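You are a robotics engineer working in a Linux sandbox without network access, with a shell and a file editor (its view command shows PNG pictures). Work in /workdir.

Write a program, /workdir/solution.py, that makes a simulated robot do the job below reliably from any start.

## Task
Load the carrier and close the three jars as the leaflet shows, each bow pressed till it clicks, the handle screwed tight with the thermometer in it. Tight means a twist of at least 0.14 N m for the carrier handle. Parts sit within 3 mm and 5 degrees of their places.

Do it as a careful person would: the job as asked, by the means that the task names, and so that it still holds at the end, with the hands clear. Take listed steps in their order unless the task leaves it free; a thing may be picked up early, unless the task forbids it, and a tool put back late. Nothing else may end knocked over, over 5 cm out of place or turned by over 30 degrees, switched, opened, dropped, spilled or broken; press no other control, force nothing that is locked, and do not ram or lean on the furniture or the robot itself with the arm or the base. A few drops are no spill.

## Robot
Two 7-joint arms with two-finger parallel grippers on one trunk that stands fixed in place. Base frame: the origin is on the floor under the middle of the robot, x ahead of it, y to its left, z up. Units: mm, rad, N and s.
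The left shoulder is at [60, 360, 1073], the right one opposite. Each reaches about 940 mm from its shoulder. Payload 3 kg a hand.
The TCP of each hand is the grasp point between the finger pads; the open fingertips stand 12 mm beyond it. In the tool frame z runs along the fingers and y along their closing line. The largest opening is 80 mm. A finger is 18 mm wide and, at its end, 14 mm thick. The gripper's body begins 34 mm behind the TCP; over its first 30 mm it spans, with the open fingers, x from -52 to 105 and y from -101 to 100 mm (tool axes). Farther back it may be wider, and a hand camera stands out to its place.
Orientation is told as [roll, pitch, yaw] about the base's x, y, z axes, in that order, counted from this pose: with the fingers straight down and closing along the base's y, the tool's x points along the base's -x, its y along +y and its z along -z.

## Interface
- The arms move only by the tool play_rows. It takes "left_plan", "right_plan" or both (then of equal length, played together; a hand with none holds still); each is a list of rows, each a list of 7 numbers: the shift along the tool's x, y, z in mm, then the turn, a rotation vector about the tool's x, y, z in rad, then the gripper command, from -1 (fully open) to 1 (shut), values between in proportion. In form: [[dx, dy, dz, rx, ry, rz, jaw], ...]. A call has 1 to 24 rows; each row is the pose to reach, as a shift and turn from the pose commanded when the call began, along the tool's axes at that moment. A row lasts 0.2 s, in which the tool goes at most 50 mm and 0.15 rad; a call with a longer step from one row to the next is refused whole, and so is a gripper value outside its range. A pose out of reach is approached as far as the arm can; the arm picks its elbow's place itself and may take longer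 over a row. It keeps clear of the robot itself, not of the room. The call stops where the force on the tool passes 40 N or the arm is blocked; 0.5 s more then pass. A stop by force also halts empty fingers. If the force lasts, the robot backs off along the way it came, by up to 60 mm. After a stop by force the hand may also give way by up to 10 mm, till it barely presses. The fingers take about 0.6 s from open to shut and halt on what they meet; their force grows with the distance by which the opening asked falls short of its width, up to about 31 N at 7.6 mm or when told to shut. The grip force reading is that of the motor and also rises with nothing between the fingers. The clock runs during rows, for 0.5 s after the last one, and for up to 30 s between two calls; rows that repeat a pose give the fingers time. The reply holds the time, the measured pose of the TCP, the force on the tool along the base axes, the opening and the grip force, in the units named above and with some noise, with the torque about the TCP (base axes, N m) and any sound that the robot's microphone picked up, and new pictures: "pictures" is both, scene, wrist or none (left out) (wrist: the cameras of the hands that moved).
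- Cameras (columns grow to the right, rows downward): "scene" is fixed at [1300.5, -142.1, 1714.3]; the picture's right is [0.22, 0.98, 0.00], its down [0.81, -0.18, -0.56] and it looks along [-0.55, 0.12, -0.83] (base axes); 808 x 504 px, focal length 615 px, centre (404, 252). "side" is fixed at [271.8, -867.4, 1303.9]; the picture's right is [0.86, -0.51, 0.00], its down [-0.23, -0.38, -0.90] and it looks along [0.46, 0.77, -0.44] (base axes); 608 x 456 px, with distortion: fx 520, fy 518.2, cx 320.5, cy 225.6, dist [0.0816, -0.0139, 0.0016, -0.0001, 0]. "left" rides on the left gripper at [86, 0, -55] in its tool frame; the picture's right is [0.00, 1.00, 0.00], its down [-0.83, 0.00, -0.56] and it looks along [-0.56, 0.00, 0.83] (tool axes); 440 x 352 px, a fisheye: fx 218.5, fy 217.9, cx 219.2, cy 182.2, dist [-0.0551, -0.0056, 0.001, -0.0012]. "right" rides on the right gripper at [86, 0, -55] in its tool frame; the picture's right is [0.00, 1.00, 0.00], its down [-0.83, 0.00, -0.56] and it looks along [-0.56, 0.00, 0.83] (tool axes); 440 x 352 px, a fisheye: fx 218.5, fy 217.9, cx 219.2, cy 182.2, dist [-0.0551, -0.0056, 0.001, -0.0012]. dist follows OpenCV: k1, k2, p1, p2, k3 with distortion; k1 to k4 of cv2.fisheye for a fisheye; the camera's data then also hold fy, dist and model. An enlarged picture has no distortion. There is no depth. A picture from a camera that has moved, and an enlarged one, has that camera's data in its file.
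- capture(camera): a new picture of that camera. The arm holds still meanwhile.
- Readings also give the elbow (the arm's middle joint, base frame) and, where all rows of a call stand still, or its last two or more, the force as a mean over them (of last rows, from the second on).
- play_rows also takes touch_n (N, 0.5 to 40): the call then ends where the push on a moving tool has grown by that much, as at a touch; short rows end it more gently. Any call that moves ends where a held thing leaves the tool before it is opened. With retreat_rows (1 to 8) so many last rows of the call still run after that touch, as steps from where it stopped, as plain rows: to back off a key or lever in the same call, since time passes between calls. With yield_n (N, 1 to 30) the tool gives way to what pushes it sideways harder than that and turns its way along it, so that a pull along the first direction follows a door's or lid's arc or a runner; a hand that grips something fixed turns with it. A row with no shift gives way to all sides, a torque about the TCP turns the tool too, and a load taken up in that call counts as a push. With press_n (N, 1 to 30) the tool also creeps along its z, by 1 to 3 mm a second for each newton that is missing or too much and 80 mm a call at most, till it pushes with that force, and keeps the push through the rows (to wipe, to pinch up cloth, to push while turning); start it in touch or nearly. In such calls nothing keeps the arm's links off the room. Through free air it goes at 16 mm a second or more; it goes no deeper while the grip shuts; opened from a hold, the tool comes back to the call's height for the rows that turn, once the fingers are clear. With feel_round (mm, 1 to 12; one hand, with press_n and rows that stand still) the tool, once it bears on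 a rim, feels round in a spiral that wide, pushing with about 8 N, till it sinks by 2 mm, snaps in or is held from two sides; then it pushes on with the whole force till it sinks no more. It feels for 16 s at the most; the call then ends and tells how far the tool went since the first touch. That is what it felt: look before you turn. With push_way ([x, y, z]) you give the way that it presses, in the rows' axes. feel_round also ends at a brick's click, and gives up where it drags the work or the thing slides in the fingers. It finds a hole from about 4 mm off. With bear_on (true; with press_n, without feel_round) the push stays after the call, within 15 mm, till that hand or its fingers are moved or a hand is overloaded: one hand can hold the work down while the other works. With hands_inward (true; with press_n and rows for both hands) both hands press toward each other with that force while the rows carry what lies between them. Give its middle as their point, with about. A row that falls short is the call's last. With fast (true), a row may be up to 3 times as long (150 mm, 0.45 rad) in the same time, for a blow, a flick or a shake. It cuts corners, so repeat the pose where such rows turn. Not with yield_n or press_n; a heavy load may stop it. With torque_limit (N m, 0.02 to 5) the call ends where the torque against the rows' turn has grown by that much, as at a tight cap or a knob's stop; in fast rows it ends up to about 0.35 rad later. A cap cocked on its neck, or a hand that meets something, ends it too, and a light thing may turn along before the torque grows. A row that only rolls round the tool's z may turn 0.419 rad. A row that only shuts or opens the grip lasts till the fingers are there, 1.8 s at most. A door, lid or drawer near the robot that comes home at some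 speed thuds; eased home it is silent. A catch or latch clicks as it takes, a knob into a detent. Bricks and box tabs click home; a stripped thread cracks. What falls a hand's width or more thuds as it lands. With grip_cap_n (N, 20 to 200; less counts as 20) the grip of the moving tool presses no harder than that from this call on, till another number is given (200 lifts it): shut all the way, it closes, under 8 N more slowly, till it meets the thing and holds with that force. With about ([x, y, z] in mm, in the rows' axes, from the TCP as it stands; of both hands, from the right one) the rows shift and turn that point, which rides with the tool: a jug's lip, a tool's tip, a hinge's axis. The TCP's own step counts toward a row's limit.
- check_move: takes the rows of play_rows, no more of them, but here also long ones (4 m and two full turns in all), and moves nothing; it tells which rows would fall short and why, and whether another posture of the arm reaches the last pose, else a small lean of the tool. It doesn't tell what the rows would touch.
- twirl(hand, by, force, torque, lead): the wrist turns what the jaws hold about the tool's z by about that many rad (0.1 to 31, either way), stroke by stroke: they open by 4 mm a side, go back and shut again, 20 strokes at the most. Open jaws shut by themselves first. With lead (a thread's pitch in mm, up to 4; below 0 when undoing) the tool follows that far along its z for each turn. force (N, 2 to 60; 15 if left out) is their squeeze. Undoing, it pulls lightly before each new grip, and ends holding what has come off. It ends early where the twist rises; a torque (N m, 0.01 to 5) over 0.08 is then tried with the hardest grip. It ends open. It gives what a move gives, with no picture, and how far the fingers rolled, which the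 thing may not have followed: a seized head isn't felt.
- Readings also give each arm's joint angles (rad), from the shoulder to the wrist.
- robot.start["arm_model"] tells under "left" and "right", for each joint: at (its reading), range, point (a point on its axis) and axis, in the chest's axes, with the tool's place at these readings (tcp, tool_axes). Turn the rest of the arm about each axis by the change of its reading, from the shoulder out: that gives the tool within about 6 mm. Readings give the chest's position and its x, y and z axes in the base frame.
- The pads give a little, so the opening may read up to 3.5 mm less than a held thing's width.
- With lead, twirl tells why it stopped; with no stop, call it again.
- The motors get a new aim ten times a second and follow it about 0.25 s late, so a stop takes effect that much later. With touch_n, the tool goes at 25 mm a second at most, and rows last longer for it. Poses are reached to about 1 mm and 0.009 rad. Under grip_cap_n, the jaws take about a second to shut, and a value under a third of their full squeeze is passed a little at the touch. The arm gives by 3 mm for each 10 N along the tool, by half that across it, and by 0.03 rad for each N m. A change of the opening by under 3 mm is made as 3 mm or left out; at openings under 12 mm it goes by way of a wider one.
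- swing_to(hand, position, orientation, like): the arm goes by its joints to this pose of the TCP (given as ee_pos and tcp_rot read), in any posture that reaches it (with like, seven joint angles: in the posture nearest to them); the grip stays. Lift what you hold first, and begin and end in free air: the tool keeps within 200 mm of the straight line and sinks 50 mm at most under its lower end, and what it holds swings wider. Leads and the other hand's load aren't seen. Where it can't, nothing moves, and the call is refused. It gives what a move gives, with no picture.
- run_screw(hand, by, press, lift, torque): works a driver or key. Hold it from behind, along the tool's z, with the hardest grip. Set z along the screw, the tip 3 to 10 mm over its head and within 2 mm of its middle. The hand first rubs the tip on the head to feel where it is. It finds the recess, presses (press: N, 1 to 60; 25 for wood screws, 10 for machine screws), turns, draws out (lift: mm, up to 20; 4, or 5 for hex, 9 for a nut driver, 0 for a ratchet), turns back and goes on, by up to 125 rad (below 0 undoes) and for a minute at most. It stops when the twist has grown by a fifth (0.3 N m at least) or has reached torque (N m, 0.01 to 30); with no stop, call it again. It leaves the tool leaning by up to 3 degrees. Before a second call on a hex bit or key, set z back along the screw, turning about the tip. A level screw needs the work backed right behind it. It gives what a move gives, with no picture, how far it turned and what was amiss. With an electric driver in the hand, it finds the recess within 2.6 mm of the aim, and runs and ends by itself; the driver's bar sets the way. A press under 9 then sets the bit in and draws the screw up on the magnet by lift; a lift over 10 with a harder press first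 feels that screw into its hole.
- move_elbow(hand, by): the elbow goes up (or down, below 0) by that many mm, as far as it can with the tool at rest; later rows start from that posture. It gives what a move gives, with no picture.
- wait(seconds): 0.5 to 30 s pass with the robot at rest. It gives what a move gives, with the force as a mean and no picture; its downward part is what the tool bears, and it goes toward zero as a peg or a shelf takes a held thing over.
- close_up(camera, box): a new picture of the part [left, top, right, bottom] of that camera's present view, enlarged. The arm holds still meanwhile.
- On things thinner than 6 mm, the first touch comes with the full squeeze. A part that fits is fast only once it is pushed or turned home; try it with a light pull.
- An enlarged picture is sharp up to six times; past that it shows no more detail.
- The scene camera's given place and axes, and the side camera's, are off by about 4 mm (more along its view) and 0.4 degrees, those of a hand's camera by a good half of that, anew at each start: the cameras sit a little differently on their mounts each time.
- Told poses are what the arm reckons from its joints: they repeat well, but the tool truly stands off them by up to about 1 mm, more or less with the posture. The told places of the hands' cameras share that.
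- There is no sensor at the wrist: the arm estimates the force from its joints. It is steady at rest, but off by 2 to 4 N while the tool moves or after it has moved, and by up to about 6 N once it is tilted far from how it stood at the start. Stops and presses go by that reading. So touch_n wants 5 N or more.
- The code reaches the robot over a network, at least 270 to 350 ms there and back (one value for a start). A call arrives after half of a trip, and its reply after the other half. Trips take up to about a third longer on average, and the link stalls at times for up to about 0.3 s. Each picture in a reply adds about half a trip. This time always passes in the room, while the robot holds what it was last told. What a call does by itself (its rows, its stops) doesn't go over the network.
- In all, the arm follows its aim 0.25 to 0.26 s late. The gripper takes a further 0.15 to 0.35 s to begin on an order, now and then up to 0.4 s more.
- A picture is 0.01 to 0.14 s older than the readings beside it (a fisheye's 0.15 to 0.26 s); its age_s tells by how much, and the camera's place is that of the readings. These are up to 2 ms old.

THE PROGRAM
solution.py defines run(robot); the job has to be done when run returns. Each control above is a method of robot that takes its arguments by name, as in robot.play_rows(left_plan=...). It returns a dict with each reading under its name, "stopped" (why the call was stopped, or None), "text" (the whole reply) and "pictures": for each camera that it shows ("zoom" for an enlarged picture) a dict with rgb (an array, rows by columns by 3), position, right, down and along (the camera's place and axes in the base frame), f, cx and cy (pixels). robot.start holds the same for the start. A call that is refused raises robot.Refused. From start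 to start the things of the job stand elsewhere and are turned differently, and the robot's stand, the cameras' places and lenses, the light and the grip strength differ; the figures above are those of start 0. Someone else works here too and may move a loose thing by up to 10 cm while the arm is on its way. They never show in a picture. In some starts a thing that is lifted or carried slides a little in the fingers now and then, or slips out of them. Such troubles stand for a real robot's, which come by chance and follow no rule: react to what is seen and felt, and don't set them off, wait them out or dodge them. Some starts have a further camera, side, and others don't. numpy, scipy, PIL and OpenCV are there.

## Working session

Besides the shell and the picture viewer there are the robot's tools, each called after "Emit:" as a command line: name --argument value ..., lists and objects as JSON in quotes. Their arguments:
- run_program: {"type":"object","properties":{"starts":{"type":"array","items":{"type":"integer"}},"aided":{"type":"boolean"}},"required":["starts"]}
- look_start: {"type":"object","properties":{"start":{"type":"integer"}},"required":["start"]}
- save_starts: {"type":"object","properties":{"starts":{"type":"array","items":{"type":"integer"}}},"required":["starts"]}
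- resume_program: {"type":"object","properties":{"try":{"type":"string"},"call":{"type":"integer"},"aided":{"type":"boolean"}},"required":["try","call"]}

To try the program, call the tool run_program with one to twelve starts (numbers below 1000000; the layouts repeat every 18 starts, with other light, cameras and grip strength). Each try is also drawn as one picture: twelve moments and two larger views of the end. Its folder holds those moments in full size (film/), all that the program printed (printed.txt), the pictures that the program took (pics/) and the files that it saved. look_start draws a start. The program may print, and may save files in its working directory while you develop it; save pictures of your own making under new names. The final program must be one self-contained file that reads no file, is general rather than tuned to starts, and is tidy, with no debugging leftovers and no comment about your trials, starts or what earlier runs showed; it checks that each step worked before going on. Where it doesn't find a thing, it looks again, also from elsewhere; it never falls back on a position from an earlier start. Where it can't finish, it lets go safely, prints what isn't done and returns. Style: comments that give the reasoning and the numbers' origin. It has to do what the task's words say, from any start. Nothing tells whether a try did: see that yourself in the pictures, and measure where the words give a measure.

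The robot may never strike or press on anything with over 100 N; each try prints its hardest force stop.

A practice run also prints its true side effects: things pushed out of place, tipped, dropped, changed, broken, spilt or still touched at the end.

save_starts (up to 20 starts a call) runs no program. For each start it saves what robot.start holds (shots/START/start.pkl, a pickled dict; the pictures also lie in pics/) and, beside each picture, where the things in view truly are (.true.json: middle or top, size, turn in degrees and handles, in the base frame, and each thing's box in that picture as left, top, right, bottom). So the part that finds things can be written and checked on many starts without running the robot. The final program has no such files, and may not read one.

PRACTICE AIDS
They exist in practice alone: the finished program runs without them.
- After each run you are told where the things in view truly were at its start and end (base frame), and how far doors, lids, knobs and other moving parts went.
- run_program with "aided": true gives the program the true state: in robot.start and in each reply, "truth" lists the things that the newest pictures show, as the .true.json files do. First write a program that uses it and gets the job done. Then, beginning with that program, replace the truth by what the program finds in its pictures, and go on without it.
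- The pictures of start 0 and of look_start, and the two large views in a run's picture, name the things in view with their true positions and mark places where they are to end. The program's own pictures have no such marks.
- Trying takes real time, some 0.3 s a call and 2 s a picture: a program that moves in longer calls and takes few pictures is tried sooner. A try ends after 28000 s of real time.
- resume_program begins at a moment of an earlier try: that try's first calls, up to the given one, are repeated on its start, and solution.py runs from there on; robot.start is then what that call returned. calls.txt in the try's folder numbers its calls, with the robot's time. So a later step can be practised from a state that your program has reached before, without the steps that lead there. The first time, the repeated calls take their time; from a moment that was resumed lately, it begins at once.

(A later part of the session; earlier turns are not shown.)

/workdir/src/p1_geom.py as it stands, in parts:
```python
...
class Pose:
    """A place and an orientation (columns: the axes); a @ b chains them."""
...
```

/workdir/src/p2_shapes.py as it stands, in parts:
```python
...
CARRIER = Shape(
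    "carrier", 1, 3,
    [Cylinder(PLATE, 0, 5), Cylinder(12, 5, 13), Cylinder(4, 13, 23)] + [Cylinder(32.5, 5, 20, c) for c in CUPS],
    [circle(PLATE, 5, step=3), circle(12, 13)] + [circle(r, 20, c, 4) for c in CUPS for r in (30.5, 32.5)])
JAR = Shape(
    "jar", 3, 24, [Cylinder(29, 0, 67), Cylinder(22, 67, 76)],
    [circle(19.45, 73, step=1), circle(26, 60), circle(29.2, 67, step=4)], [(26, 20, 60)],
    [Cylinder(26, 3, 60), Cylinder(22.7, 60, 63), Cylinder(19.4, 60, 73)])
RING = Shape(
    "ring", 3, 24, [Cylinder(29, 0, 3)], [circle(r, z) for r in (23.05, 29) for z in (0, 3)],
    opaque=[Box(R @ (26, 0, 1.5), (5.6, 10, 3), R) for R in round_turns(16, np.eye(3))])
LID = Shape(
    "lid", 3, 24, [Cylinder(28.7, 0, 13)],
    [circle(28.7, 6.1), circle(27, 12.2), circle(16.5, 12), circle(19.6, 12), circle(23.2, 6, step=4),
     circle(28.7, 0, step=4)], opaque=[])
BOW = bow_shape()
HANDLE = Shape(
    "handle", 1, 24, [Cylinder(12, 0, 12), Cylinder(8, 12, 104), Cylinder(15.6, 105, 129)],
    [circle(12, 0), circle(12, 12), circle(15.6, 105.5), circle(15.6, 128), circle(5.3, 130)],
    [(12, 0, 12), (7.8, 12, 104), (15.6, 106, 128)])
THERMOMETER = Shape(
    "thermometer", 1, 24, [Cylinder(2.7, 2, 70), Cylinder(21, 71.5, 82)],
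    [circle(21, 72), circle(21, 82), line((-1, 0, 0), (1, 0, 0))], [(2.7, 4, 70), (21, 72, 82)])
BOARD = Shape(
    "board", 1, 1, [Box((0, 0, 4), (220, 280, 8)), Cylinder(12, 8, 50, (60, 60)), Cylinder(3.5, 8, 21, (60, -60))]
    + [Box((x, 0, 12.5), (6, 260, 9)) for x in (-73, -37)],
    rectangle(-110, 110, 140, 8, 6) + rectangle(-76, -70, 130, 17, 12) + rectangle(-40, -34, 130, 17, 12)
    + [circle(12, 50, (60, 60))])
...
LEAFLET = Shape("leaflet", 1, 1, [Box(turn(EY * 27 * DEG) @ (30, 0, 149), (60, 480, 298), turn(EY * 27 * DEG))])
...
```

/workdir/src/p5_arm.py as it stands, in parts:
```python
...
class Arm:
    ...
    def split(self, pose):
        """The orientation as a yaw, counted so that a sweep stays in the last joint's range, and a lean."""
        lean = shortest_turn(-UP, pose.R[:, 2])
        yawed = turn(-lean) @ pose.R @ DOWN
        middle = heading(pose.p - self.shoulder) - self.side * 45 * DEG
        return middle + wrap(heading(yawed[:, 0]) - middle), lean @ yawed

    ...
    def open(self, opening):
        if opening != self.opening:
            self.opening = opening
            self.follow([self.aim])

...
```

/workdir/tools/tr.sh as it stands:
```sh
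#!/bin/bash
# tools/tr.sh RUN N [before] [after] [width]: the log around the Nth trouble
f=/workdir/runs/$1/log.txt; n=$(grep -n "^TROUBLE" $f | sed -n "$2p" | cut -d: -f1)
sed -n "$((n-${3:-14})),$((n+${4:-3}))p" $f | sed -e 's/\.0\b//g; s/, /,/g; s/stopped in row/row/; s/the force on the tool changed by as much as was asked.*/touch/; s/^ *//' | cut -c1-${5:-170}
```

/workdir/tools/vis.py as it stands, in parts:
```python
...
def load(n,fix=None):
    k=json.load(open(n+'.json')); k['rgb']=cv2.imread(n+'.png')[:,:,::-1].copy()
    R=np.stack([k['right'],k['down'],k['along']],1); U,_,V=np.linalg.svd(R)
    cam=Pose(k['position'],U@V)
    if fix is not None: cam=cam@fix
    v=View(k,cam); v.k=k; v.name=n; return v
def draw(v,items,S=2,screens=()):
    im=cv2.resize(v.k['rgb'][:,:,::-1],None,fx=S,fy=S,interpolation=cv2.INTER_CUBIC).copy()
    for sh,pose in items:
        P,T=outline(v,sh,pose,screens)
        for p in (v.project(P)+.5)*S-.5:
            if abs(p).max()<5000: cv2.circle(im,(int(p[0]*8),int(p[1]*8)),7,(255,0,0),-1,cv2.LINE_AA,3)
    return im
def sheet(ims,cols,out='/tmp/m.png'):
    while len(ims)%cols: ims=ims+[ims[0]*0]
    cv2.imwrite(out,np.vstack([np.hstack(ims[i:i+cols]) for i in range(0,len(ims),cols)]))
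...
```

```bash
cd /workdir && grep -h "out of reach" runs/019_*/log.txt | sed -e 's/.*\(left hand\|right hand\) out of reach/\1/' | sed -e 's/[0-9]\+/N/g' | cut -c1-130 | sort | uniq -c | sort -rn | head; grep -c "out of reach" runs/019_*/log.txt; sed -n 374,376p runs/019_start1/calls.txt | cut -c1-600; sed -n 424p runs/019_start1/calls.txt | cut -c1-900; python3 -c "
import pickle,numpy as np
s=pickle.load(open('shots/0/start.pkl','rb'))
for h in ('left','right'):
    print(h); 
    for k,v in s['arm_model'][h].items(): print(' ',k,np.round(np.array(v,float),3).tolist())
print([k for k in s.keys()])
"
```

```text
      8 left hand, approached as far as the arm can: row N (row N: joint N, N at its end (N is at the shoulder); short by N.N mm and N.N r
      7 right hand, approached as far as the arm can: row N (row N: the arm is stretched; short by N.N mm and N.N rad)
      5 right hand, approached as far as the arm can: row N (row N: joint N at its end (N is at the shoulder); short by N.N mm and N.N rad
      4 right hand, approached as far as the arm can: row N (row N: joint N, N at its end (N is at the shoulder); short by N.N mm and N.N 
      1 left hand, approached as far as the arm can: row N (row N: the arm is stretched; short by N.N mm and N.N rad)
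runs/019_start0/log.txt:0
runs/019_start1/log.txt:10
runs/019_start10/log.txt:0
runs/019_start11/log.txt:0
runs/019_start12/log.txt:0
runs/019_start2/log.txt:0
runs/019_start3/log.txt:8
runs/019_start4/log.txt:0
runs/019_start6/log.txt:0
runs/019_start7/log.txt:0
runs/019_start8/log.txt:7
runs/019_start9/log.txt:0
374 734.8 s play_rows
375 737.8 s play_rows
376 738.2 s close_up
424 829.9 s play_rows
left
  at [0.05, -0.151, 0.062, 2.22, 0.011, 1.074, 0.105]
  range [[-2.862, 2.862], [-1.728, 1.728], [-2.862, 2.862], [0.105, 3.037], [-2.862, 2.862], [-0.576, 3.124], [-3.648, 2.077]]
  point [[60.0, 360.0, 0.0], [60.0, 360.0, 0.0], [12.5, 362.4, 312.4], [93.6, 353.2, 324.8], [468.1, 312.3, 213.7], [468.1, 312.3, 213.7], [555.4, 303.0, 106.6]]
  axis [[0.0, 0.0, -1.0], [0.05, 0.999, 0.0], [0.15, -0.008, -0.989], [0.111, 0.994, 0.009], [-0.873, 0.093, 0.478], [0.106, 0.994, -0.0], [0.002, 0.0, 1.0]]
  slides [0.0, 0.0, 0.0, 0.0, 0.0, 0.0, 0.0]
  tcp [555.2, 302.9, 6.6]
  tool_axes [[-1.0, 0.001, 0.002], [0.001, 1.0, -0.0], [-0.002, -0.0, -1.0]]
right
  at [0.2, -0.265, 0.162, 2.432, 0.051, 0.972, 0.327]
  range [[-2.862, 2.862], [-1.728, 1.728], [-2.862, 2.862], [0.105, 3.037], [-2.862, 2.862], [-0.576, 3.124], [-3.648, 2.077]]
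  point [[60.0, -360.0, 0.0], [60.0, -360.0, 0.0], [-21.1, -376.5, 305.0], [53.3, -347.8, 326.3], [396.2, -226.7, 177.9], [396.2, -226.7, 177.9], [479.6, -198.4, 70.9]]
  axis [[0.0, 0.0, 1.0], [-0.199, 0.98, 0.0], [-0.256, -0.052, 0.965], [-0.349, 0.936, -0.042], [0.782, 0.266, -0.564], [-0.322, 0.947, 0.0], [0.0, 0.0, -1.0]]
  slides [0.0, 0.0, 0.0, 0.0, 0.0, 0.0, 0.0]
  tcp [479.6, -198.4, -29.1]
  tool_axes [[-1.0, -0.0, -0.0], [-0.0, 1.0, 0.0], [0.0, 0.0, -1.0]]
['stopped', 'text', 'time', 'left_ee_pos', 'left_tcp_rot', 'left_wrist_force', 'left_torque', 'left_gripper_width', 'left_grip_force', 'left_joint angles', 'left_elbow', 'right_ee_pos', 'right_tcp_rot', 'right_wrist_force', 'right_torque', 'right_gripper_width', 'right_grip_force', 'right_joint angles', 'right_elbow', 'chest position', 'chest axes', 'pictures', 'arm_model']
```

```bash
cd /workdir && grep -h "out of reach" runs/019_start1/log.txt | sed -e 's/.*\(left hand\|right hand\) out of reach/\1/' | head -7 | cut -c1-220;  grep -h "out of reach" runs/019_start3/log.txt | cut -c1-290 | head -8; ls runs/019_start1/film; tools/tr.sh 019_start3 1 22 2
```

```text
left hand, approached as far as the arm can: row 5 (row 5: joint 1, 7 at its end (1 is at the shoulder); short by 10.0 mm and 0.017 rad)
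left hand, approached as far as the arm can: row 11 (row 11: joint 1, 7 at its end (1 is at the shoulder); short by 4.0 mm and 0.017 rad)
left hand, approached as far as the arm can: row 5 (row 5: joint 1, 7 at its end (1 is at the shoulder); short by 10.0 mm and 0.017 rad)
left hand, approached as far as the arm can: row 11 (row 11: joint 1, 7 at its end (1 is at the shoulder); short by 4.0 mm and 0.017 rad)
right hand, approached as far as the arm can: row 6 (row 6: joint 1, 2 at its end (1 is at the shoulder); short by 8.0 mm and 0.07 rad)
right hand, approached as far as the arm can: row 1 (row 1: joint 1 at its end (1 is at the shoulder); short by 9.0 mm and 0.087 rad)
right hand, approached as far as the arm can: row 1 (row 1: joint 1 at its end (1 is at the shoulder); short by 9.0 mm and 0.087 rad)
    c111 t=262 l 20  p=[896.0, 319.3, 950.0] r=[0.0, -18.0, -60.0] F=[1.6, -0.1, 0.4] Tz=-0.06 w=76.2  left hand out of reach, approached as far as the arm can: row 12 (row 12: the arm is stretched; short by 4.0 mm and 0.105 rad)
    c171 t=387 l 8  p=[743.3, 489.0, 1015.3] r=[-0.0, 24.0, -180.0] F=[-0.3, 0.5, 1.0] Tz=-0.15 w=76.2  left hand out of reach, approached as far as the arm can: row 8 (row 8: joint 1, 7 at its end (1 is at the shoulder); short by 11.0 mm and 0.017 rad)
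    c180 t=404 r 8  p=[743.7, -489.2, 1015.9] r=[0.0, 24.0, 180.0] F=[-1.8, 0.9, -2.8] Tz=0.04 w=80.0  right hand out of reach, approached as far as the arm can: row 8 (row 8: joint 1, 7 at its end (1 is at the shoulder); short by 11.0 mm and 0.017 rad)
    c207 t=460 l 8  p=[743.6, 489.6, 1015.0] r=[-0.0, 24.0, -179.0] F=[-2.0, 0.4, -0.2] Tz=-0.01 w=76.2  left hand out of reach, approached as far as the arm can: row 8 (row 8: joint 1, 7 at its end (1 is at the shoulder); short by 11.0 mm and 0.017 rad)
    c216 t=480 r 8  p=[744.0, -488.0, 1014.8] r=[0.0, 24.0, 180.0] F=[-1.9, 0.4, -2.2] Tz=0.01 w=80.0  right hand out of reach, approached as far as the arm can: row 8 (row 8: joint 1, 7 at its end (1 is at the shoulder); short by 11.0 mm and 0.017 rad)
    c243 t=534 l 8  p=[744.1, 488.2, 1014.6] r=[-0.0, 24.0, -180.0] F=[-0.6, -0.2, 1.0] Tz=-0.04 w=76.2  left hand out of reach, approached as far as the arm can: row 8 (row 8: joint 1, 7 at its end (1 is at the shoulder); short by 11.0 mm and 0.017 rad)
    c275 t=600 r 8  p=[743.5, -488.7, 1015.7] r=[0.0, 24.0, 180.0] F=[1.9, 1.7, -2.3] Tz=0.01 w=80.0  right hand out of reach, approached as far as the arm can: row 8 (row 8: joint 1, 7 at its end (1 is at the shoulder); short by 11.0 mm and 0.017 rad)
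    c302 t=656 l 8  p=[744.3, 488.2, 1014.5] r=[-0.0, 24.0, -180.0] F=[0.6, -0.1, 1.4] Tz=-0.14 w=76.2  left hand out of reach, approached as far as the arm can: row 8 (row 8: joint 1, 7 at its end (1 is at the shoulder); short by 11.0 mm and 0.017 rad)
00_0s.png
01_26s.png
02_57s.png
03_129s.png
04_165s.png
05_206s.png
06_259s.png
07_327s.png
08_409s.png
09_567s.png
10_700s.png
11_856s.png
c93 t=227 l 1  p=[718.4,-38.4,885.8] r=[0,0,-75] F=[0.5,-0.2,-0.7] Tz=-0.01 w=56.5  
c94 t=231 l 6 {'touch_n': 8} p=[719.1,-37.8,826] r=[0,0,-75] F=[0.3,0.3,1] Tz=0.21 w=56.5  
c95 t=232 l 1  p=[719.3,-37.8,822.7] r=[0,0,-75] F=[2.1,1,-1.1] Tz=0.14 w=56.5  
c96 t=233 l 1  p=[719.2,-37.8,821.9] r=[0,0,-75] F=[1.7,0.9,-1.5] Tz=0.06 w=56.5  
insert left  
c97 t=236 l 12 {'touch_n': 6} p=[719.7,-38.6,802.7] r=[0,0,-75] F=[0,0.4,-1.3] Tz=0.06 w=56.5 STOP row 12 (left hand): touch
c98 t=238 l 1  p=[719.1,-37.9,803] r=[0,0,-75] F=[0.3,0.4,0.8] Tz=0.12 w=75.5  
c99 t=240 l 3  p=[719.2,-38.1,862.2] r=[0,0,-75] F=[-0.8,-2.3,0.6] Tz=0.08 w=75.5  
check left jar@[720,-38,784] carrier@[691,10,753] 
v029 jar loose=[1.5,1.5,1,1,1,0] m=0.85/263 at=[718.7,-37.6,783.7] d=[-0.3,0.1,-0.6] rot=[0.1,0,0] 0.1s
pick jar@[950,320,781]
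c101 t=244 l 16  p=[948.7,319.7,905.4] r=[0,-40,-15] F=[-0.9,-2.4,2.5] Tz=-0.1 w=75.5  
v030 jar loose=[4,4,0.5,0,0,0] m=0.84/262 at=[950.8,318.7,778.5] d=[0.6,-1.3,-0] rot=[0,-0,-0] 0.1s
c103 t=247 l 5  p=[951,319.4,867.8] r=[-0,-40,0] F=[-2.5,0.7,2.1] Tz=-0.25 w=75.5  
c104 t=250 l 6 {'touch_n': 8} p=[951.1,319.3,810.9] r=[-0,-40,0] F=[-0.9,1.2,2.6] Tz=-0.23 w=75.5  
c105 t=252 l 4 {'touch_n': 8} p=[950.7,319.1,798.6] r=[-0,-40,0] F=[-1.8,-0.6,4.3] Tz=-0.18 w=75.5  
v031 jar loose=[2,2,0.5,0,0,0] m=0.60/156 at=[951.1,319.2,778.5] d=[0.4,0.5,0.1] rot=[-0,0,0] 0.1s
c107 t=254 l 1  p=[951,319.1,799] r=[0,-40,-0] F=[-1.3,-0.3,3.1] Tz=-0.24 w=57.8  
GOT jar@[951,319,779] left role=2 spot=[0,0,50] lean=40 w=57.8 in tool [5.3,0,6.6]
put_aside left
c108 t=256 l 4  p=[950.7,319.3,886.2] r=[0,-40,-0] F=[-0.3,-2.4,1.8] Tz=0.04 w=47.8 STOP row 4 (left hand): the held thing left the tool; the commanded pose is now the me
c109 t=258 l 1  p=[950.7,319.3,886.2] r=[0,-40,-0] F=[-0.4,-2.2,1.6] Tz=0.02 w=76.2  
TROUBLE in put_aside after c109: the jar slipped from the left hand
recover 
c110 t=259 l 2  p=[950.3,318.9,928.7] r=[0,-40,-0] F=[-1,-1,2.9] Tz=-0.1 w=76.2  
```

View /workdir/runs/019_start1/film.png

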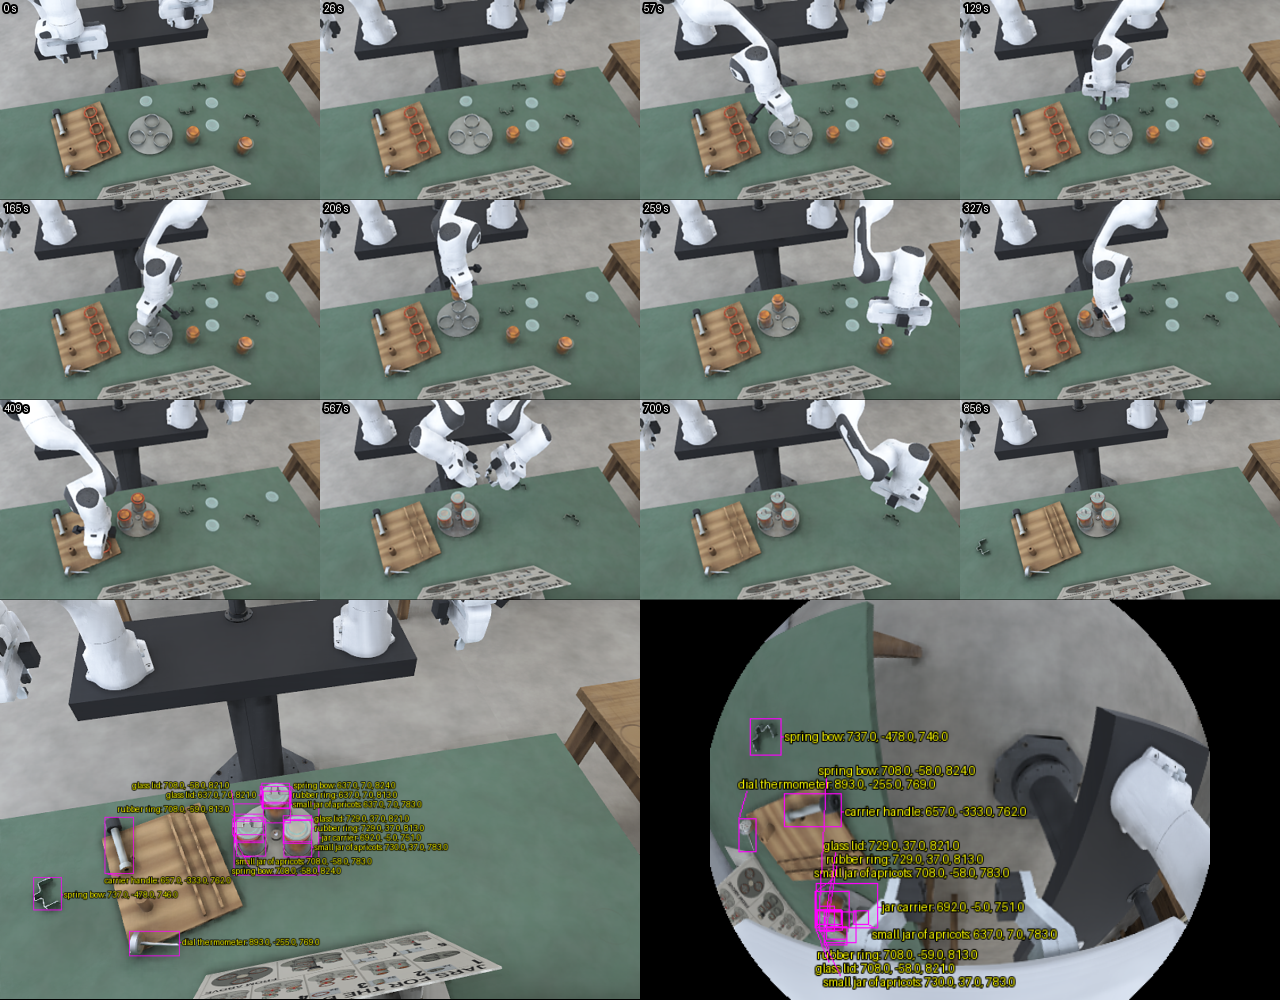

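```bash
cd /workdir && cp solution.py /tmp/sol_019.py && cat > solution.py <<'EOF'
import numpy as np
def run(robot):
    s = robot.start
    def show(r, tag):
        for h in ("left", "right"):
            print(tag, h, r[h + "_ee_pos"], r[h + "_tcp_rot"], r[h + "_joint angles"], r[h + "_elbow"])
    show(s, "at")
    for h in ("left", "right"):
        try:
            r = robot.move_elbow(hand=h, by=200)
            print([l for l in r["text"].split("\n") if not l.startswith(("left_", "right_", "time", "chest"))][:3])
        except robot.Refused as e:
            print("refused", e)
    show(r, "elbow")
EOF
tools/tr.sh 019_start2 1 9 8 150; echo ==== 6;  tools/tr.sh 019_start6 1 24 0 150; echo ==== 7;  tools/tr.sh 019_start7 3 19 2 150
```

```text
c197 t=441 r 1  p=[781.3,-264.5,840.8] r=[-0,-0,75] F=[-1.1,0.8,1.3] Tz=-0.27 w=20  
c198 t=445 r 6 {'touch_n': 8} p=[781.6,-264.8,781.1] r=[-0,-0,75] F=[-1.3,0.1,1.6] Tz=-0.2 w=20  
c199 t=446 r 4 {'touch_n': 8} p=[781.6,-264.7,769.5] r=[-0,-0,75] F=[-1.9,1.2,2.4] Tz=-0.18 w=20  
v050 ring loose=[2,2,0.7,0,0,0] m=0.94/182 at=[806.7,-271.1,759.3] d=[-0,0.2,0.1] rot=[0,-0,-0] 0.1s
c201 t=448 r 1  p=[781.5,-264.7,769.4] r=[-0,-0,75] F=[-2.1,1.2,2.3] Tz=-0.18 w=6.1  
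GOT ring@[807,-271,759] right role=0 spot=[0,26,1.5] lean=0 w=6.1 in tool [-0.3,0,10.1]
put_on right ring
c202 t=451 r 14  p=[725.6,-134,850.1] r=[-0,0,75] F=[-0.6,0,1.4] Tz=-0.17 w=0 STOP row 11 (right hand): the held thing left the tool; the commanded po
c203 t=453 r 1  p=[725.6,-133.9,849.9] r=[-0,-0,75] F=[-0.6,0.1,1.2] Tz=-0.16 w=20  
TROUBLE in put_on after c203: the ring slipped from the right hand
recover 
c204 t=454 r 1  p=[725.4,-134.1,862.5] r=[-0,0,75] F=[-1.1,0.8,0.1] Tz=-0.24 w=20  
lose ring@[751,-140,840]
c205 t=458 r 18  p=[694.6,-140.5,994.8] r=[0,24,-180] F=[1,1.3,1.5] Tz=-0.16 w=20  
find_parts  ring
things leaflet@[1037,-59,860] carrier@[660,-61,753] board@[719,-327,765] handle@[873,-422,763] lid@[702,167,749] lid@[829,194,751] lid@[659,324,747] b
pick ring@[777,-170,744]
c207 t=462 r 12  p=[754.1,-182.5,855.5] r=[-0,-0,120] F=[-2.6,-0.7,2.2] Tz=-0.26 w=20  
==== 6
v024 jar loose=[1.5,1.5,1,1,1,0] m=0.84/264 at=[629.5,-2.3,783.9] d=[-1,-0.2,0.1] rot=[0.2,0,0] 0.1s
pick jar@[787,209,780],jar@[851,46,780]
c84 t=227 l 7  p=[787.2,208.5,899.4] r=[-0,-0,-75] F=[0.5,-0.3,-1.6] Tz=-0.08 w=75.7  
v025 jar loose=[4,4,0.5,0,0,0] m=0.89/270 at=[787.5,208.9,778.7] d=[0.6,0.1,0.2] rot=[0,0,-0] 0.1s
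c86 t=229 l 4  p=[787.2,209.2,840.1] r=[-0,0,-75] F=[1.6,0.2,-1.7] Tz=-0.04 w=75.7  
c87 t=231 l 4 {'touch_n': 8} p=[787.6,209.6,808.9] r=[0,-0,-75] F=[-2,2.6,-1.7] Tz=0.14 w=75.7  
c88 t=233 l 4 {'touch_n': 8} p=[787.6,209.4,797.9] r=[0,-0,-75] F=[3.1,1.6,-0.2] Tz=0.02 w=75.7  
v026 jar loose=[2,2,0.5,0,0,0] m=0.77/209 at=[787.3,208.4,778.8] d=[-0.2,-0.5,0.1] rot=[0,0,-0] 0.1s
c90 t=236 l 1  p=[787.7,209.5,798] r=[0,-0,-75] F=[3,2,-0.7] Tz=0.01 w=58.5  
GOT jar@[788,209,779] left role=0 spot=[0,0,50] lean=0 w=58.5 in tool [-0.9,0,7.2]
put_on left jar
c91 t=240 l 19  p=[704.4,-64.1,885.3] r=[0,-0,-70] F=[0.8,2.1,-2.8] Tz=-0.12 w=58.5  
v027 carrier loose=[3,3,0.7,0,0,2] m=0.97/353 at=[685.6,-12.2,752.7] d=[-0,-0.2,0.4] rot=[0,0,-0] 0.2s
sight_held left jar@[705,-65,866]
v028 jar loose=[2,0.5,2,1.5,2.5,0] m=0.40/199 at=[704.9,-65.6,867] d=[0.1,-0.6,0.9] rot=[-1.4,-2.8,-0] 0.1s
v028 jar loose=[5,1.3,5,3.8,6.3,0] m=0.57/183 at=[700.9,-60.3,871.6] d=[-3.9,4.6,5.5] rot=[-0.8,-0.3,-0] 0.4s
c94 t=244 l 1  p=[708.2,-68.8,885.3] r=[1,1,-70] F=[-1.8,3.2,-3.7] Tz=-0.05 w=58.5  
c95 t=247 l 7 {'touch_n': 8} p=[708.5,-69,820.4] r=[1,1,-69] F=[0.7,1.4,-2.6] Tz=0.16 w=58.5  
c96 t=248 l 1  p=[708.6,-68.8,817.1] r=[1,1,-69] F=[-0.4,0.3,-1.9] Tz=0.11 w=58.5  
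insert left  
c97 t=250 l 12 {'touch_n': 6} p=[708.5,-68.1,816.5] r=[0,1,-70] F=[0.8,-0.8,-1.3] Tz=0.1 w=58.5 STOP row 3 (left hand): touch
c98 t=254 l 3 {'press_n': 8,'feel_round': 4} p=[707.1,-65.4,803.1] r=[0,0,-70] F=[0.1,0.7,-4.6] Tz=0.07 w=58.5 STOP row 3 (left hand): it sank and bea
c99 t=255 l 1  p=[707.1,-65.4,803.3] r=[0,0,-70] F=[0,0.7,-4.7] Tz=0.07 w=58.5  
c100 t=256 l 5 {'touch_n': 6} p=[707.1,-65.5,803.1] r=[0,0,-70] F=[0.3,-0.3,-3.9] Tz=0.02 w=58.5 STOP row 3 (left hand): touch
TROUBLE in insert after c100: the jar doesn't go in
==== 7
GOT ring@[859,-179,759] right role=0 spot=[0,26,1.5] lean=0 w=6.2 in tool [0.3,0,11.4]
put_on right ring
c203 t=438 r 14  p=[713.9,36.9,854.6] r=[-0,0,85] F=[1.3,-2.3,-0.6] Tz=-0.08 w=6.2  
v054 carrier loose=[3,3,0.7,0,0,2] m=0.87/262 at=[684.5,25.2,752] d=[0.1,0.1,0] rot=[-0,-0,-0.1] 0.2s
sight_held right ring@[740,34,843]
v055 ring loose=[2,0.5,2,1.5,2.5,0] m=0.87/165 at=[739.8,36.2,843.2] d=[-0,1.7,0.1] rot=[0.2,-0.3,0] 0.3s
c206 t=441 r 1  p=[713.6,36.7,854.6] r=[-0,0,86] F=[1.4,-1.9,-1.8] Tz=-0.05 w=6.2  
c207 t=442 r 2 {'touch_n': 8} p=[713.9,36.9,842.4] r=[-0,0,86] F=[1.7,-1.4,-1.3] Tz=0.03 w=6.2  
c208 t=444 r 1  p=[713.8,36.6,838.2] r=[-0,0,86] F=[1.4,-2,-0.8] Tz=0.05 w=6.2  
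c209 t=445 r 1  p=[713.8,36.7,837.9] r=[0,1,86] F=[0.9,-1.4,-1.3] Tz=-0.02 w=6.2  
c210 t=446 r 1  p=[714.1,35.6,839.4] r=[0,1,86] F=[0.7,-1.6,-1.2] Tz=-0.13 w=6.2  
c211 t=447 r 1  p=[713.1,35.7,838.2] r=[0,0,85] F=[0.4,-2,-0.9] Tz=-0.08 w=5.9  
c212 t=448 r 1  p=[713.4,35.9,834.2] r=[0,0,85] F=[0.1,-0.7,-0.7] Tz=-0.04 w=5.9  
c213 t=449 r 1  p=[713.5,35.9,834.5] r=[0,0,85] F=[0.2,-0.8,-0.7] Tz=-0.05 w=11.9  
c214 t=451 r 4  p=[713.6,36,894.1] r=[0,0,85] F=[-0.3,-0.2,-1.5] Tz=-0.03 w=11.9  
check right ring@[739,35,823] carrier@[684,25,752] 
v056 ring loose=[1.5,1.5,1,1,1,0] m=0.51/87 at=[739.6,35.5,813.9] d=[0,0.1,-0] rot=[-0.2,0.1,-0] 0.1s
v056 ring loose=[4,4,4,6,6,0] m=0.96/147 at=[739.5,35.5,818.1] d=[-0.1,0.1,4.1] rot=[8.3,-1.1,0] 0.9s
v057 carrier loose=[3,3,0.7,0,0,2] m=0.91/274 at=[684.5,25.3,752.1] d=[0,0.1,0.1] rot=[-0,-0,-0] 0.2s
TROUBLE in check after c216: the ring doesn't sit right
recover 
pick ring@[739,35,818]
```

Emit:
resume_program --try "019_start1" --call 375

```text
start 1: the program ran to its end; ended at 741 s after 2 calls; force stops 0; side effects: none; picture: runs/020_start1/film.png
truly, at the start (base frame, mm): jar carrier middle [777.0, 34.0, 751.0], turned -167.0 degrees; small jar of apricots middle [582.0, 498.0, 778.0], turned 27.0 degrees; rubber ring middle [630.0, -204.0, 758.0], turned -75.0 degrees; glass lid middle [679.0, 335.0, 746.0], turned -172.0 degrees; small jar of apricots middle [833.0, 196.0, 778.0], turned -102.0 degrees; rubber ring middle [717.0, -181.0, 758.0], turned -75.0 degrees; glass lid middle [792.0, 299.0, 746.0], turned 133.0 degrees; small jar of apricots middle [918.0, 380.0, 778.0], turned -106.0 degrees; rubber ring middle [805.0, -159.0, 758.0], turned -75.0 degrees; glass lid middle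 [610.0, 44.0, 746.0], turned 13.0 degrees; dial thermometer middle [889.0, -254.0, 769.0], turned -15.0 degrees; spring bow middle [571.0, 308.0, 746.0], turned -100.0 degrees; spring bow middle [697.0, 214.0, 746.0], turned 89.0 degrees; spring bow middle [794.0, 479.0, 746.0], turned -137.0 degrees; carrier handle middle [657.0, -333.0, 762.0], turned -75.0 degrees; draining board middle [731.0, -235.0, 765.0], turned -75.0 degrees
truly, at the end (base frame, mm): jar carrier middle [692.0, -5.0, 751.0], turned -162.0 degrees; small jar of apricots middle [637.0, 7.0, 783.0], turned -15.0 degrees; rubber ring middle [637.0, 7.0, 813.0], turned -86.0 degrees; glass lid middle [637.0, 7.0, 821.0], turned -168.0 degrees; small jar of apricots middle [708.0, -58.0, 783.0], turned -98.0 degrees; rubber ring middle [708.0, -59.0, 813.0], turned -71.0 degrees; glass lid middle [708.0, -58.0, 821.0], turned 136.0 degrees; small jar of apricots middle [730.0, 37.0, 783.0], turned -178.0 degrees; rubber ring middle [729.0, 37.0, 813.0], turned -71.0 degrees; glass lid middle [729.0, 37.0, 821.0], turned 76.0 degrees; dial thermometer middle [893.0, -255.0, 769.0], turned -15.0 degrees; spring bow middle [708.0, -58.0, 824.0], turned -103.0 degrees; spring bow middle [637.0, 7.0, 824.0], turned 78.0 degrees; spring bow middle [781.0, 480.0, 746.0], turned -93.0 degrees; carrier handle middle [657.0, -333.0, 762.0], turned -75.0 degrees
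at left [787.0, 477.9, 774.7] [-0.009, -0.007, 3.115] [-2.864, -1.119, 2.513, 1.283, 0.688, 0.96, -3.641] [374.9, 321.0, 1150.9]
at right [399.9, -450.2, 1000.3] [0.0, 0.005, 1.572] [0.691, -0.845, -0.948, 2.73, -0.745, 1.124, -1.248] [-55.0, -542.0, 1319.0]
['left hand out of reach, approached as far as the arm can: row 1']
['right hand out of reach, approached as far as the arm can: row 1']
elbow left [787.3, 478.4, 774.6] [-0.009, -0.005, 3.115] [-2.864, -1.119, 2.513, 1.283, 0.688, 0.96, -3.643] [374.9, 321.0, 1150.9]
elbow right [399.9, -449.8, 1000.2] [0.0, 0.005, 1.572] [0.068, -0.546, -0.339, 2.777, -0.229, 0.897, -1.653] [-35.9, -394.0, 1382.8]
```

```bash
cd /workdir && for s in 9 10 11; do echo "== $s"; grep "things" runs/019_start$s/log.txt | sed -e 's/\.0\b//g; s/, /,/g' | cut -c1-520 | sed -n '2p'; n=$(grep -n "no way" runs/019_start$s/log.txt | head -1 | cut -d: -f1); sed -n "$((n-7)),$((n))p" runs/019_start$s/log.txt | sed -e 's/\.0\b//g; s/, /,/g; s/^ *//' | cut -c1-150; done; grep -h "lens" runs/019_start*/log.txt | tr -d '\n' | sed 's/  lens/\n/g' | awk '{printf "%s%s", $0, (NR%3?" |":"\n")}'; cat tools/vis.py | head -60
```

```text
== 9
  things leaflet@[1048,-165,860] carrier@[788,-166,752] board@[764,-421,765] ring@[675,-362,759] ring@[856,-368,759] ring@[765,-365,759] jar@[783,18,780] jar@[900,161,780] jar@[640,307,781] handle@[639,-507,762] lid@[724,177,749] lid@[686,37,748] lid@[613,-154,750] bow@[593,108,745] bow@[756,323,744] bow@[597,-3,746] thermometer@[948,673,757]
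c464 t=1025 l 1  p=[650.7,-82.4,875.4] r=[0,-0,-98] F=[1.9,-0.4,0.3] Tz=0.09 w=49.5  
c465 t=1027 l 3  p=[650.9,-81.8,934.5] r=[0,-0,-98] F=[-0.2,-1,-0.7] Tz=0.1 w=49.5  
check left handle@[651,-83,818] carrier@[650,-81,752] 
v099 handle loose=[1.5,1.5,1,1,1,0] m=0.67/206 at=[651.5,-81.3,818.9] d=[1.9,-0.7,0.7] rot=[0.2,0.1,-0] 0.2s
v099 handle loose=[4,4,4,6,6,0] m=0.69/219 at=[651.5,-80.9,819.6] d=[2,-0.3,1.5] rot=[0,0.1,-0] 1.4s
pick thermometer@[948,673,757]
make_room thermometer@[948,673,757]
TROUBLE in make_room after c466: there is no way to take the thermometer
== 10
  things leaflet@[1027,48,860] carrier@[773,38,752] board@[757,-230,765] ring@[681,-157,760] ring@[857,-196,759] ring@[769,-176,760] jar@[798,215,781] jar@[673,200,783] jar@[584,-39,780] handle@[562,-225,750] lid@[715,312,747] lid@[856,320,747] lid@[578,224,749] bow@[591,321,746] bow@[717,509,747] bow@[589,462,747] thermometer@[854,-345,760]
c344 t=640 r 15  p=[399.7,-449,999.3] r=[-0,-0,90] F=[0.1,0.8,0.4] Tz=-0.03 w=32.1  
c345 t=644 l 9  p=[694.6,487.8,854.6] r=[0,0,-59] F=[0.5,-3.3,0.2] Tz=0.01 w=79.6  
c346 t=646 l 1  p=[694.4,488.2,854.5] r=[0,0,-59] F=[1.1,-3.2,0.1] Tz=0 w=16.2  
v082 bow loose=[4,0.5,4,0,4,0] m=0.69/277 at=[714.2,509.2,745.7] d=[-3.2,-0.3,-0.8] rot=[-0,0,-0.2] 0.2s
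v082 bow loose=[4,4,4,6,6,6] m=0.93/278 at=[714.9,508.6,743.7] d=[-2.6,-0.8,-2.8] rot=[-0.2,0.1,-0.3] 4.3s
pick bow@[715,509,744]
make_room bow@[715,509,744]
TROUBLE in make_room after c347: there is no way to take the bow
== 11
  things leaflet@[1028,70,860] carrier@[752,1,752] board@[727,-264,765] ring@[636,-211,760] ring@[726,-209,760] ring@[816,-207,759] jar@[781,180,780] jar@[666,284,780] jar@[586,-70,778] handle@[795,-344,756] lid@[768,308,748] lid@[913,341,748] lid@[601,51,748] bow@[712,405,747] bow@[603,140,744] bow@[609,425,746] thermometer@[842,-128,758]
c254 t=529 l 8 {'touch_n': 6} p=[663.2,-45.4,829.4] r=[-0,0,-76] F=[-0.1,1.5,-1.1] Tz=-0.04 w=55.9 STOP stopped in row 8 (left hand): the force on the
c255 t=530 l 1  p=[663.2,-45.4,829.4] r=[-0,0,-76] F=[-0.2,1.4,-1.2] Tz=-0.03 w=73.8  
c256 t=532 l 3  p=[662.8,-45.1,888.4] r=[-0,0,-76] F=[0,-0.2,-1] Tz=0.03 w=73.8  
check left lid@[664,-45,822] carrier@[693,3,752] 
v063 lid loose=[1.5,1.5,1,1,1,0] m=0.92/301 at=[664.7,-45.5,822.5] d=[0.6,-0.2,0.2] rot=[0.2,-0,0] 0.1s
pick lid@[913,341,748]
make_room lid@[913,341,748]
TROUBLE in make_room after c257: there is no way to take the lid
 | [-1.0, -3.2, -2.8] [0.09, 0.08, 0.06] | [0.2, -1.4, 0.1] [0.12, -0.01, 0.0]
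 [-0.8, -0.6, -5.1] [0.1, 0.11, 0.08] | [-0.4, 0.3, 2.2] [0.25, -0.12, -0.06] | [0.4, -1.5, 1.2] [0.05, -0.02, 0.01]
 [-1.0, -1.3, 5.8] [0.14, -0.18, -0.09] | [0.8, -0.2, -1.5] [-0.01, -0.12, -0.05] | [-0.6, -1.8, 1.5] [-0.12, -0.07, -0.04]
 [0.6, -4.5, 2.6] [-0.16, 0.24, 0.13] | [1.6, 0.3, -2.4] [0.05, -0.17, -0.05] | [-0.5, -0.2, 1.5] [0.15, 0.02, 0.02]
 [-1.4, 0.9, 1.5] [0.15, -0.01, -0.02] | [0.0, -0.8, -0.8] [-0.16, -0.03, -0.04] | [-0.5, -0.6, 5.5] [-0.11, 0.02, 0.02]
 [0.6, -0.0, 1.5] [0.09, 0.09, 0.08] | [-1.4, -1.2, 0.5] [-0.11, 0.01, -0.05] | [0.6, -1.5, -1.2] [-0.12, -0.08, -0.07]
 [-1.4, 0.5, 3.9] [0.1, -0.15, 0.06] | [0.5, -0.3, 5.1] [-0.02, -0.13, -0.12] | [-0.3, -1.5, -1.0] [-0.03, 0.05, 0.03]
 [1.9, 0.2, 0.8] [0.17, -0.16, -0.14] | [1.3, -0.1, 4.0] [-0.15, -0.12, -0.1] | [0.6, 0.1, 2.9] [0.18, -0.11, -0.08]
 [0.3, 1.1, -1.2] [0.23, -0.22, 0.06] |import sys,json,glob,os
_src=''.join(open(f).read() for f in sorted(glob.glob('/workdir/src/p[1-8]_*.py')))
exec(compile(_src,'src','exec'))
def load(n,fix=None):
    k=json.load(open(n+'.json')); k['rgb']=cv2.imread(n+'.png')[:,:,::-1].copy()
    R=np.stack([k['right'],k['down'],k['along']],1); U,_,V=np.linalg.svd(R)
    cam=Pose(k['position'],U@V)
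    if fix is not None: cam=cam@fix
    v=View(k,cam); v.k=k; v.name=n; return v
def draw(v,items,S=2,screens=()):
    im=cv2.resize(v.k['rgb'][:,:,::-1],None,fx=S,fy=S,interpolation=cv2.INTER_CUBIC).copy()
    for sh,pose in items:
        P,T=outline(v,sh,pose,screens)
        for p in (v.project(P)+.5)*S-.5:
            if abs(p).max()<5000: cv2.circle(im,(int(p[0]*8),int(p[1]*8)),7,(255,0,0),-1,cv2.LINE_AA,3)
    return im
def sheet(ims,cols,out='/tmp/m.png'):
    while len(ims)%cols: ims=ims+[ims[0]*0]
    cv2.imwrite(out,np.vstack([np.hstack(ims[i:i+cols]) for i in range(0,len(ims),cols)]))
def rz(deg): return turn(UP*deg*DEG)
np.set_printoptions(precision=2,suppress=True,linewidth=170)
def grid(*ticks): return np.stack(np.meshgrid(*ticks,indexing='ij'),-1).reshape(-1,len(ticks))
def find3(v,sh,g,loose,r=6,dz=5,step=1.,screens=()):
    G=grid(np.arange(-r,r+.1,step),np.arange(-r,r+.1,step),np.arange(-dz,dz+.1,step))+g.p
    sc=rough_scores(v,sh,g.R,G,step*.7,screens); return refine(v,sh,g,loose,Pose(G[sc.argmax()],g.R),step*1.2,screens)
def resp(v,P,T,cap=12):
    uv=v.project(P); n=v.normals(P,T); ok=v.inside(uv)
    g=cv2.remap(v.gradient,uv[None].astype(np.float32),None,cv2.INTER_LINEAR)[0]
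    a=g[:,0]*(n[:,0]**2-n[:,1]**2)+g[:,1]*2*n[:,0]*n[:,1]
    e=np.sign(a)*np.sqrt(np.abs(a))/v.grain
    return np.sign(e)*np.log1p(np.abs(e)/3)*ok
def peaks(S,axes,n=12,size=5):
    from scipy.ndimage import maximum_filter
    idx=np.argwhere(S==maximum_filter(S,size)); idx=idx[np.argsort(-S[tuple(idx.T)])][:n]
    return [(*[round(float(a[i]),2) for a,i in zip(axes,k)],round(float(S[tuple(k)]),2)) for k in idx]
def hough(fits,rs,zs,n=12):
    S=np.zeros((len(rs),len(zs))); a=np.linspace(0,2*np.pi,60,endpoint=False); U=np.stack([np.cos(a),np.sin(a),0*a],1); Tn=np.stack([-U[:,1],U[:,0],0*a],1)
    for v,pose in fits:
        for i,r in enumerate(rs):
            P=(r*U[None]+zs[:,None,None]*UP).reshape(-1,3); T=np.tile(Tn,(len(zs),1))
            S[i]+=resp(v,pose(P),T@pose.R.T).reshape(len(zs),-1).mean(1)/len(fits)
    return S,peaks(S,(rs,zs),n)
def cross_m(v): return np.array([[0,-v[2],v[1]],[v[2],0,-v[0]],[-v[1],v[0],0]])
def calib(obs,zs=.5):
    A=[];b=[]
    def add(row,val,s): A.append(np.atleast_2d(row)/s); b.append(np.atleast_1d(val)/s)
    for cam,pose in obs:
        v=cam.local(pose.p)
        add(np.hstack([-cam.R,cam.R@cross_m(v),np.eye(3)]),pose.p,.4)
        add(np.hstack([np.zeros((2,3)),-cam.R[:2],np.zeros((2,3))]),shortest_turn(UP,pose.R[:,2])[:2],.2*DEG)
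    add(np.eye(9)[:3],np.zeros(3),3); add(np.eye(9)[3:6],np.zeros(3),.25*DEG); add(np.eye(9)[8],740,zs)
    A=np.vstack(A);b=np.concatenate(b); x=np.linalg.lstsq(A,b,rcond=None)[0]
    return Pose(x[:3],turn(x[3:6])),x[6:],(A@x-b)[:5*len(obs)].reshape(-1,5)*[.4,.4,.4,.2,.2]
def fixes(d,verbose=False):
    C=[t for t in json.load(open(d+'/all.json')) if t['name']=='jar carrier'][0]; out={}
    for h in ('left','right'):
        obs=[]
        for f in sorted(glob.glob(d+f'/car_{h[0]}*.png')):
            v=load(f[:-4]); g=Pose([*C['centre'][:2],740],rz(C['yaw']))
            F=find3(v,CARRIER,g,[10,10,10,2,2,3],7,7); obs.append((v.camera,F.pose))
```

```bash
cd /workdir && cat > tools/fit.py <<'EOF'
exec(open('/workdir/tools/vis.py').read())
import pickle
SH={s.name:s for s in (CARRIER,JAR,RING,LID,BOW,HANDLE,THERMOMETER,BOARD,LEAFLET)}
def recs(n):
    out=[]
    with open(n+'.pkl','rb') as f:
        while True:
            try: r=pickle.load(f)
            except EOFError: break
            r['guess']=Pose(*r['guess']); r['fit']=Pose(*r['fit']); r['shape']=SH[r['shape']]
            sc=[]
            for p,kind,q,half in r['screens']:
                s=(Box if kind=='Box' else Cylinder).__new__(Box if kind=='Box' else Cylinder); s.pose=Pose(*q); s.half=half; sc.append((Pose(*p),s))
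            r['screens']=sc; out.append(r)
    return out
def show(names,cols=3,S=1.0,raw=False,key='fit'):
    ims=[]
    for n in names:
        k=0
        if ':' in n: n,k=n.split(':'); k=int(k)
        n='/workdir/runs/'+n; v=load(n)
        if raw: ims.append(draw(v,[],S))
        if os.path.exists(n+'.pkl'): r=recs(n)[k]; ims.append(draw(v,[(r['shape'],r[key])],S,r['screens']))
        elif not raw: ims.append(draw(v,[],S))
    h=max(i.shape[0] for i in ims); w=max(i.shape[1] for i in ims)
    sheet([np.pad(i,((0,h-i.shape[0]),(0,w-i.shape[1]),(0,0))) for i in ims],cols)
if __name__=='__main__' and len(sys.argv)>1: show(sys.argv[2:],int(sys.argv[1]),float(os.environ.get('S',1)),bool(os.environ.get('RAW')))
EOF
python3 tools/fit.py 3 019_start6/v028:0 019_start6/v028:1 019_start6/v023 019_start8/v015:0 019_start8/v015:1 019_start8/v016; grep -h "sight_held.*jar" -A2 runs/019_start*/log.txt | grep "jar loose=\[2" | sed -e 's/.*m=/m=/; s/at=[^]]*\]//; s/\.0\b//g; s/, /,/g; s/ 0.[0-9]s//' | paste - - - | cut -c1-170
```

```text
m=0.63/205  d=[0.8,-0.5,0.1] rot=[-0.1,0.1,-0]	m=0.56/193  d=[0.4,0.4,-0.3] rot=[1.1,1.4,-0]	m=0.68/205  d=[1.6,0.7,0.3] rot=[-0.2,0.2,-0]
m=0.64/201  d=[0.5,0.3,0] rot=[-0.2,-0,0]	m=0.70/204  d=[0.7,0.6,0] rot=[-0.1,0.2,0]	m=0.69/201  d=[-0.6,2.4,0.7] rot=[-0.2,0.1,0]
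m=0.69/199  d=[0.9,-0.6,0.1] rot=[0.1,0.3,0]	m=0.74/228  d=[0.4,1.4,-0.5] rot=[0.2,0.1,0]	m=0.67/214  d=[0.8,0.2,0.1] rot=[-0.5,-0.2,0]
m=0.65/186  d=[0.2,-0.2,0] rot=[-0.1,-0.2,0]	m=0.72/209  d=[1.6,-0.4,0] rot=[-0.1,0,-0]	m=0.43/196  d=[0.2,0.3,0.9] rot=[-1.4,1.1,-0]
m=0.74/189  d=[-0.3,0.6,0.2] rot=[-0.4,0.2,-0]	m=0.74/189  d=[0.2,-0.2,0.1] rot=[0,0.1,-0]	m=0.75/190  d=[-0.1,-0.2,-0.1] rot=[-0.1,-0,-0]
m=0.64/182  d=[0.8,0.4,0.5] rot=[0.8,0.4,-0]	m=0.69/202  d=[0.9,0.2,0.3] rot=[0.3,0.6,0]	m=0.71/193  d=[0.8,-0.1,-0.1] rot=[0,0,0]
m=0.68/214  d=[0.5,-0.3,0.2] rot=[-0,-0.6,-0]	m=0.73/211  d=[-0,-0.1,0.3] rot=[-0.1,0.1,0]	m=0.57/181  d=[-1.1,0.4,-0.1] rot=[0.2,-0.2,-0]
m=0.63/203  d=[-1.8,-0.5,-0.6] rot=[-0,0.1,0]	m=0.44/183  d=[-0.1,0.6,1.1] rot=[0,-2.2,0]	m=0.54/207  d=[-0.8,-0.4,-0.7] rot=[0.6,-1.1,0]
m=0.40/199  d=[0.1,-0.6,0.9] rot=[-1.4,-2.8,-0]	m=0.56/181  d=[-0,-0.2,0.2] rot=[-0.3,0,-0]	m=0.56/178  d=[0,0,0.4] rot=[-0.2,-0,0]
m=0.55/179  d=[-0,-0.1,-0.1] rot=[-0.1,0,-0]	m=0.57/180  d=[-0.1,0.1,-0.1] rot=[0,-0,-0]	m=0.56/188  d=[-0.2,0.4,-0.8] rot=[0.7,0.1,-0]
m=0.56/181  d=[0.2,0,0.9] rot=[-0,0.2,-0]	m=0.53/179  d=[-0.1,-0.2,0.2] rot=[-0.6,-0.2,-0]	m=0.68/208  d=[-0.1,0.8,-1.1] rot=[0,0.4,0]
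m=0.69/190  d=[0.7,1,0.2] rot=[-0.1,-0.3,0]	m=0.77/200  d=[0.7,0,-0.2] rot=[0,0.2,0]	m=0.73/180  d=[-0.3,0.3,0.2] rot=[0,1.1,-0]
m=0.69/236  d=[-0.3,0.7,-0.1] rot=[0.2,-0.2,-0]	m=0.70/194  d=[0.6,1.1,-0.1] rot=[-0.4,0.1,-0]	
```

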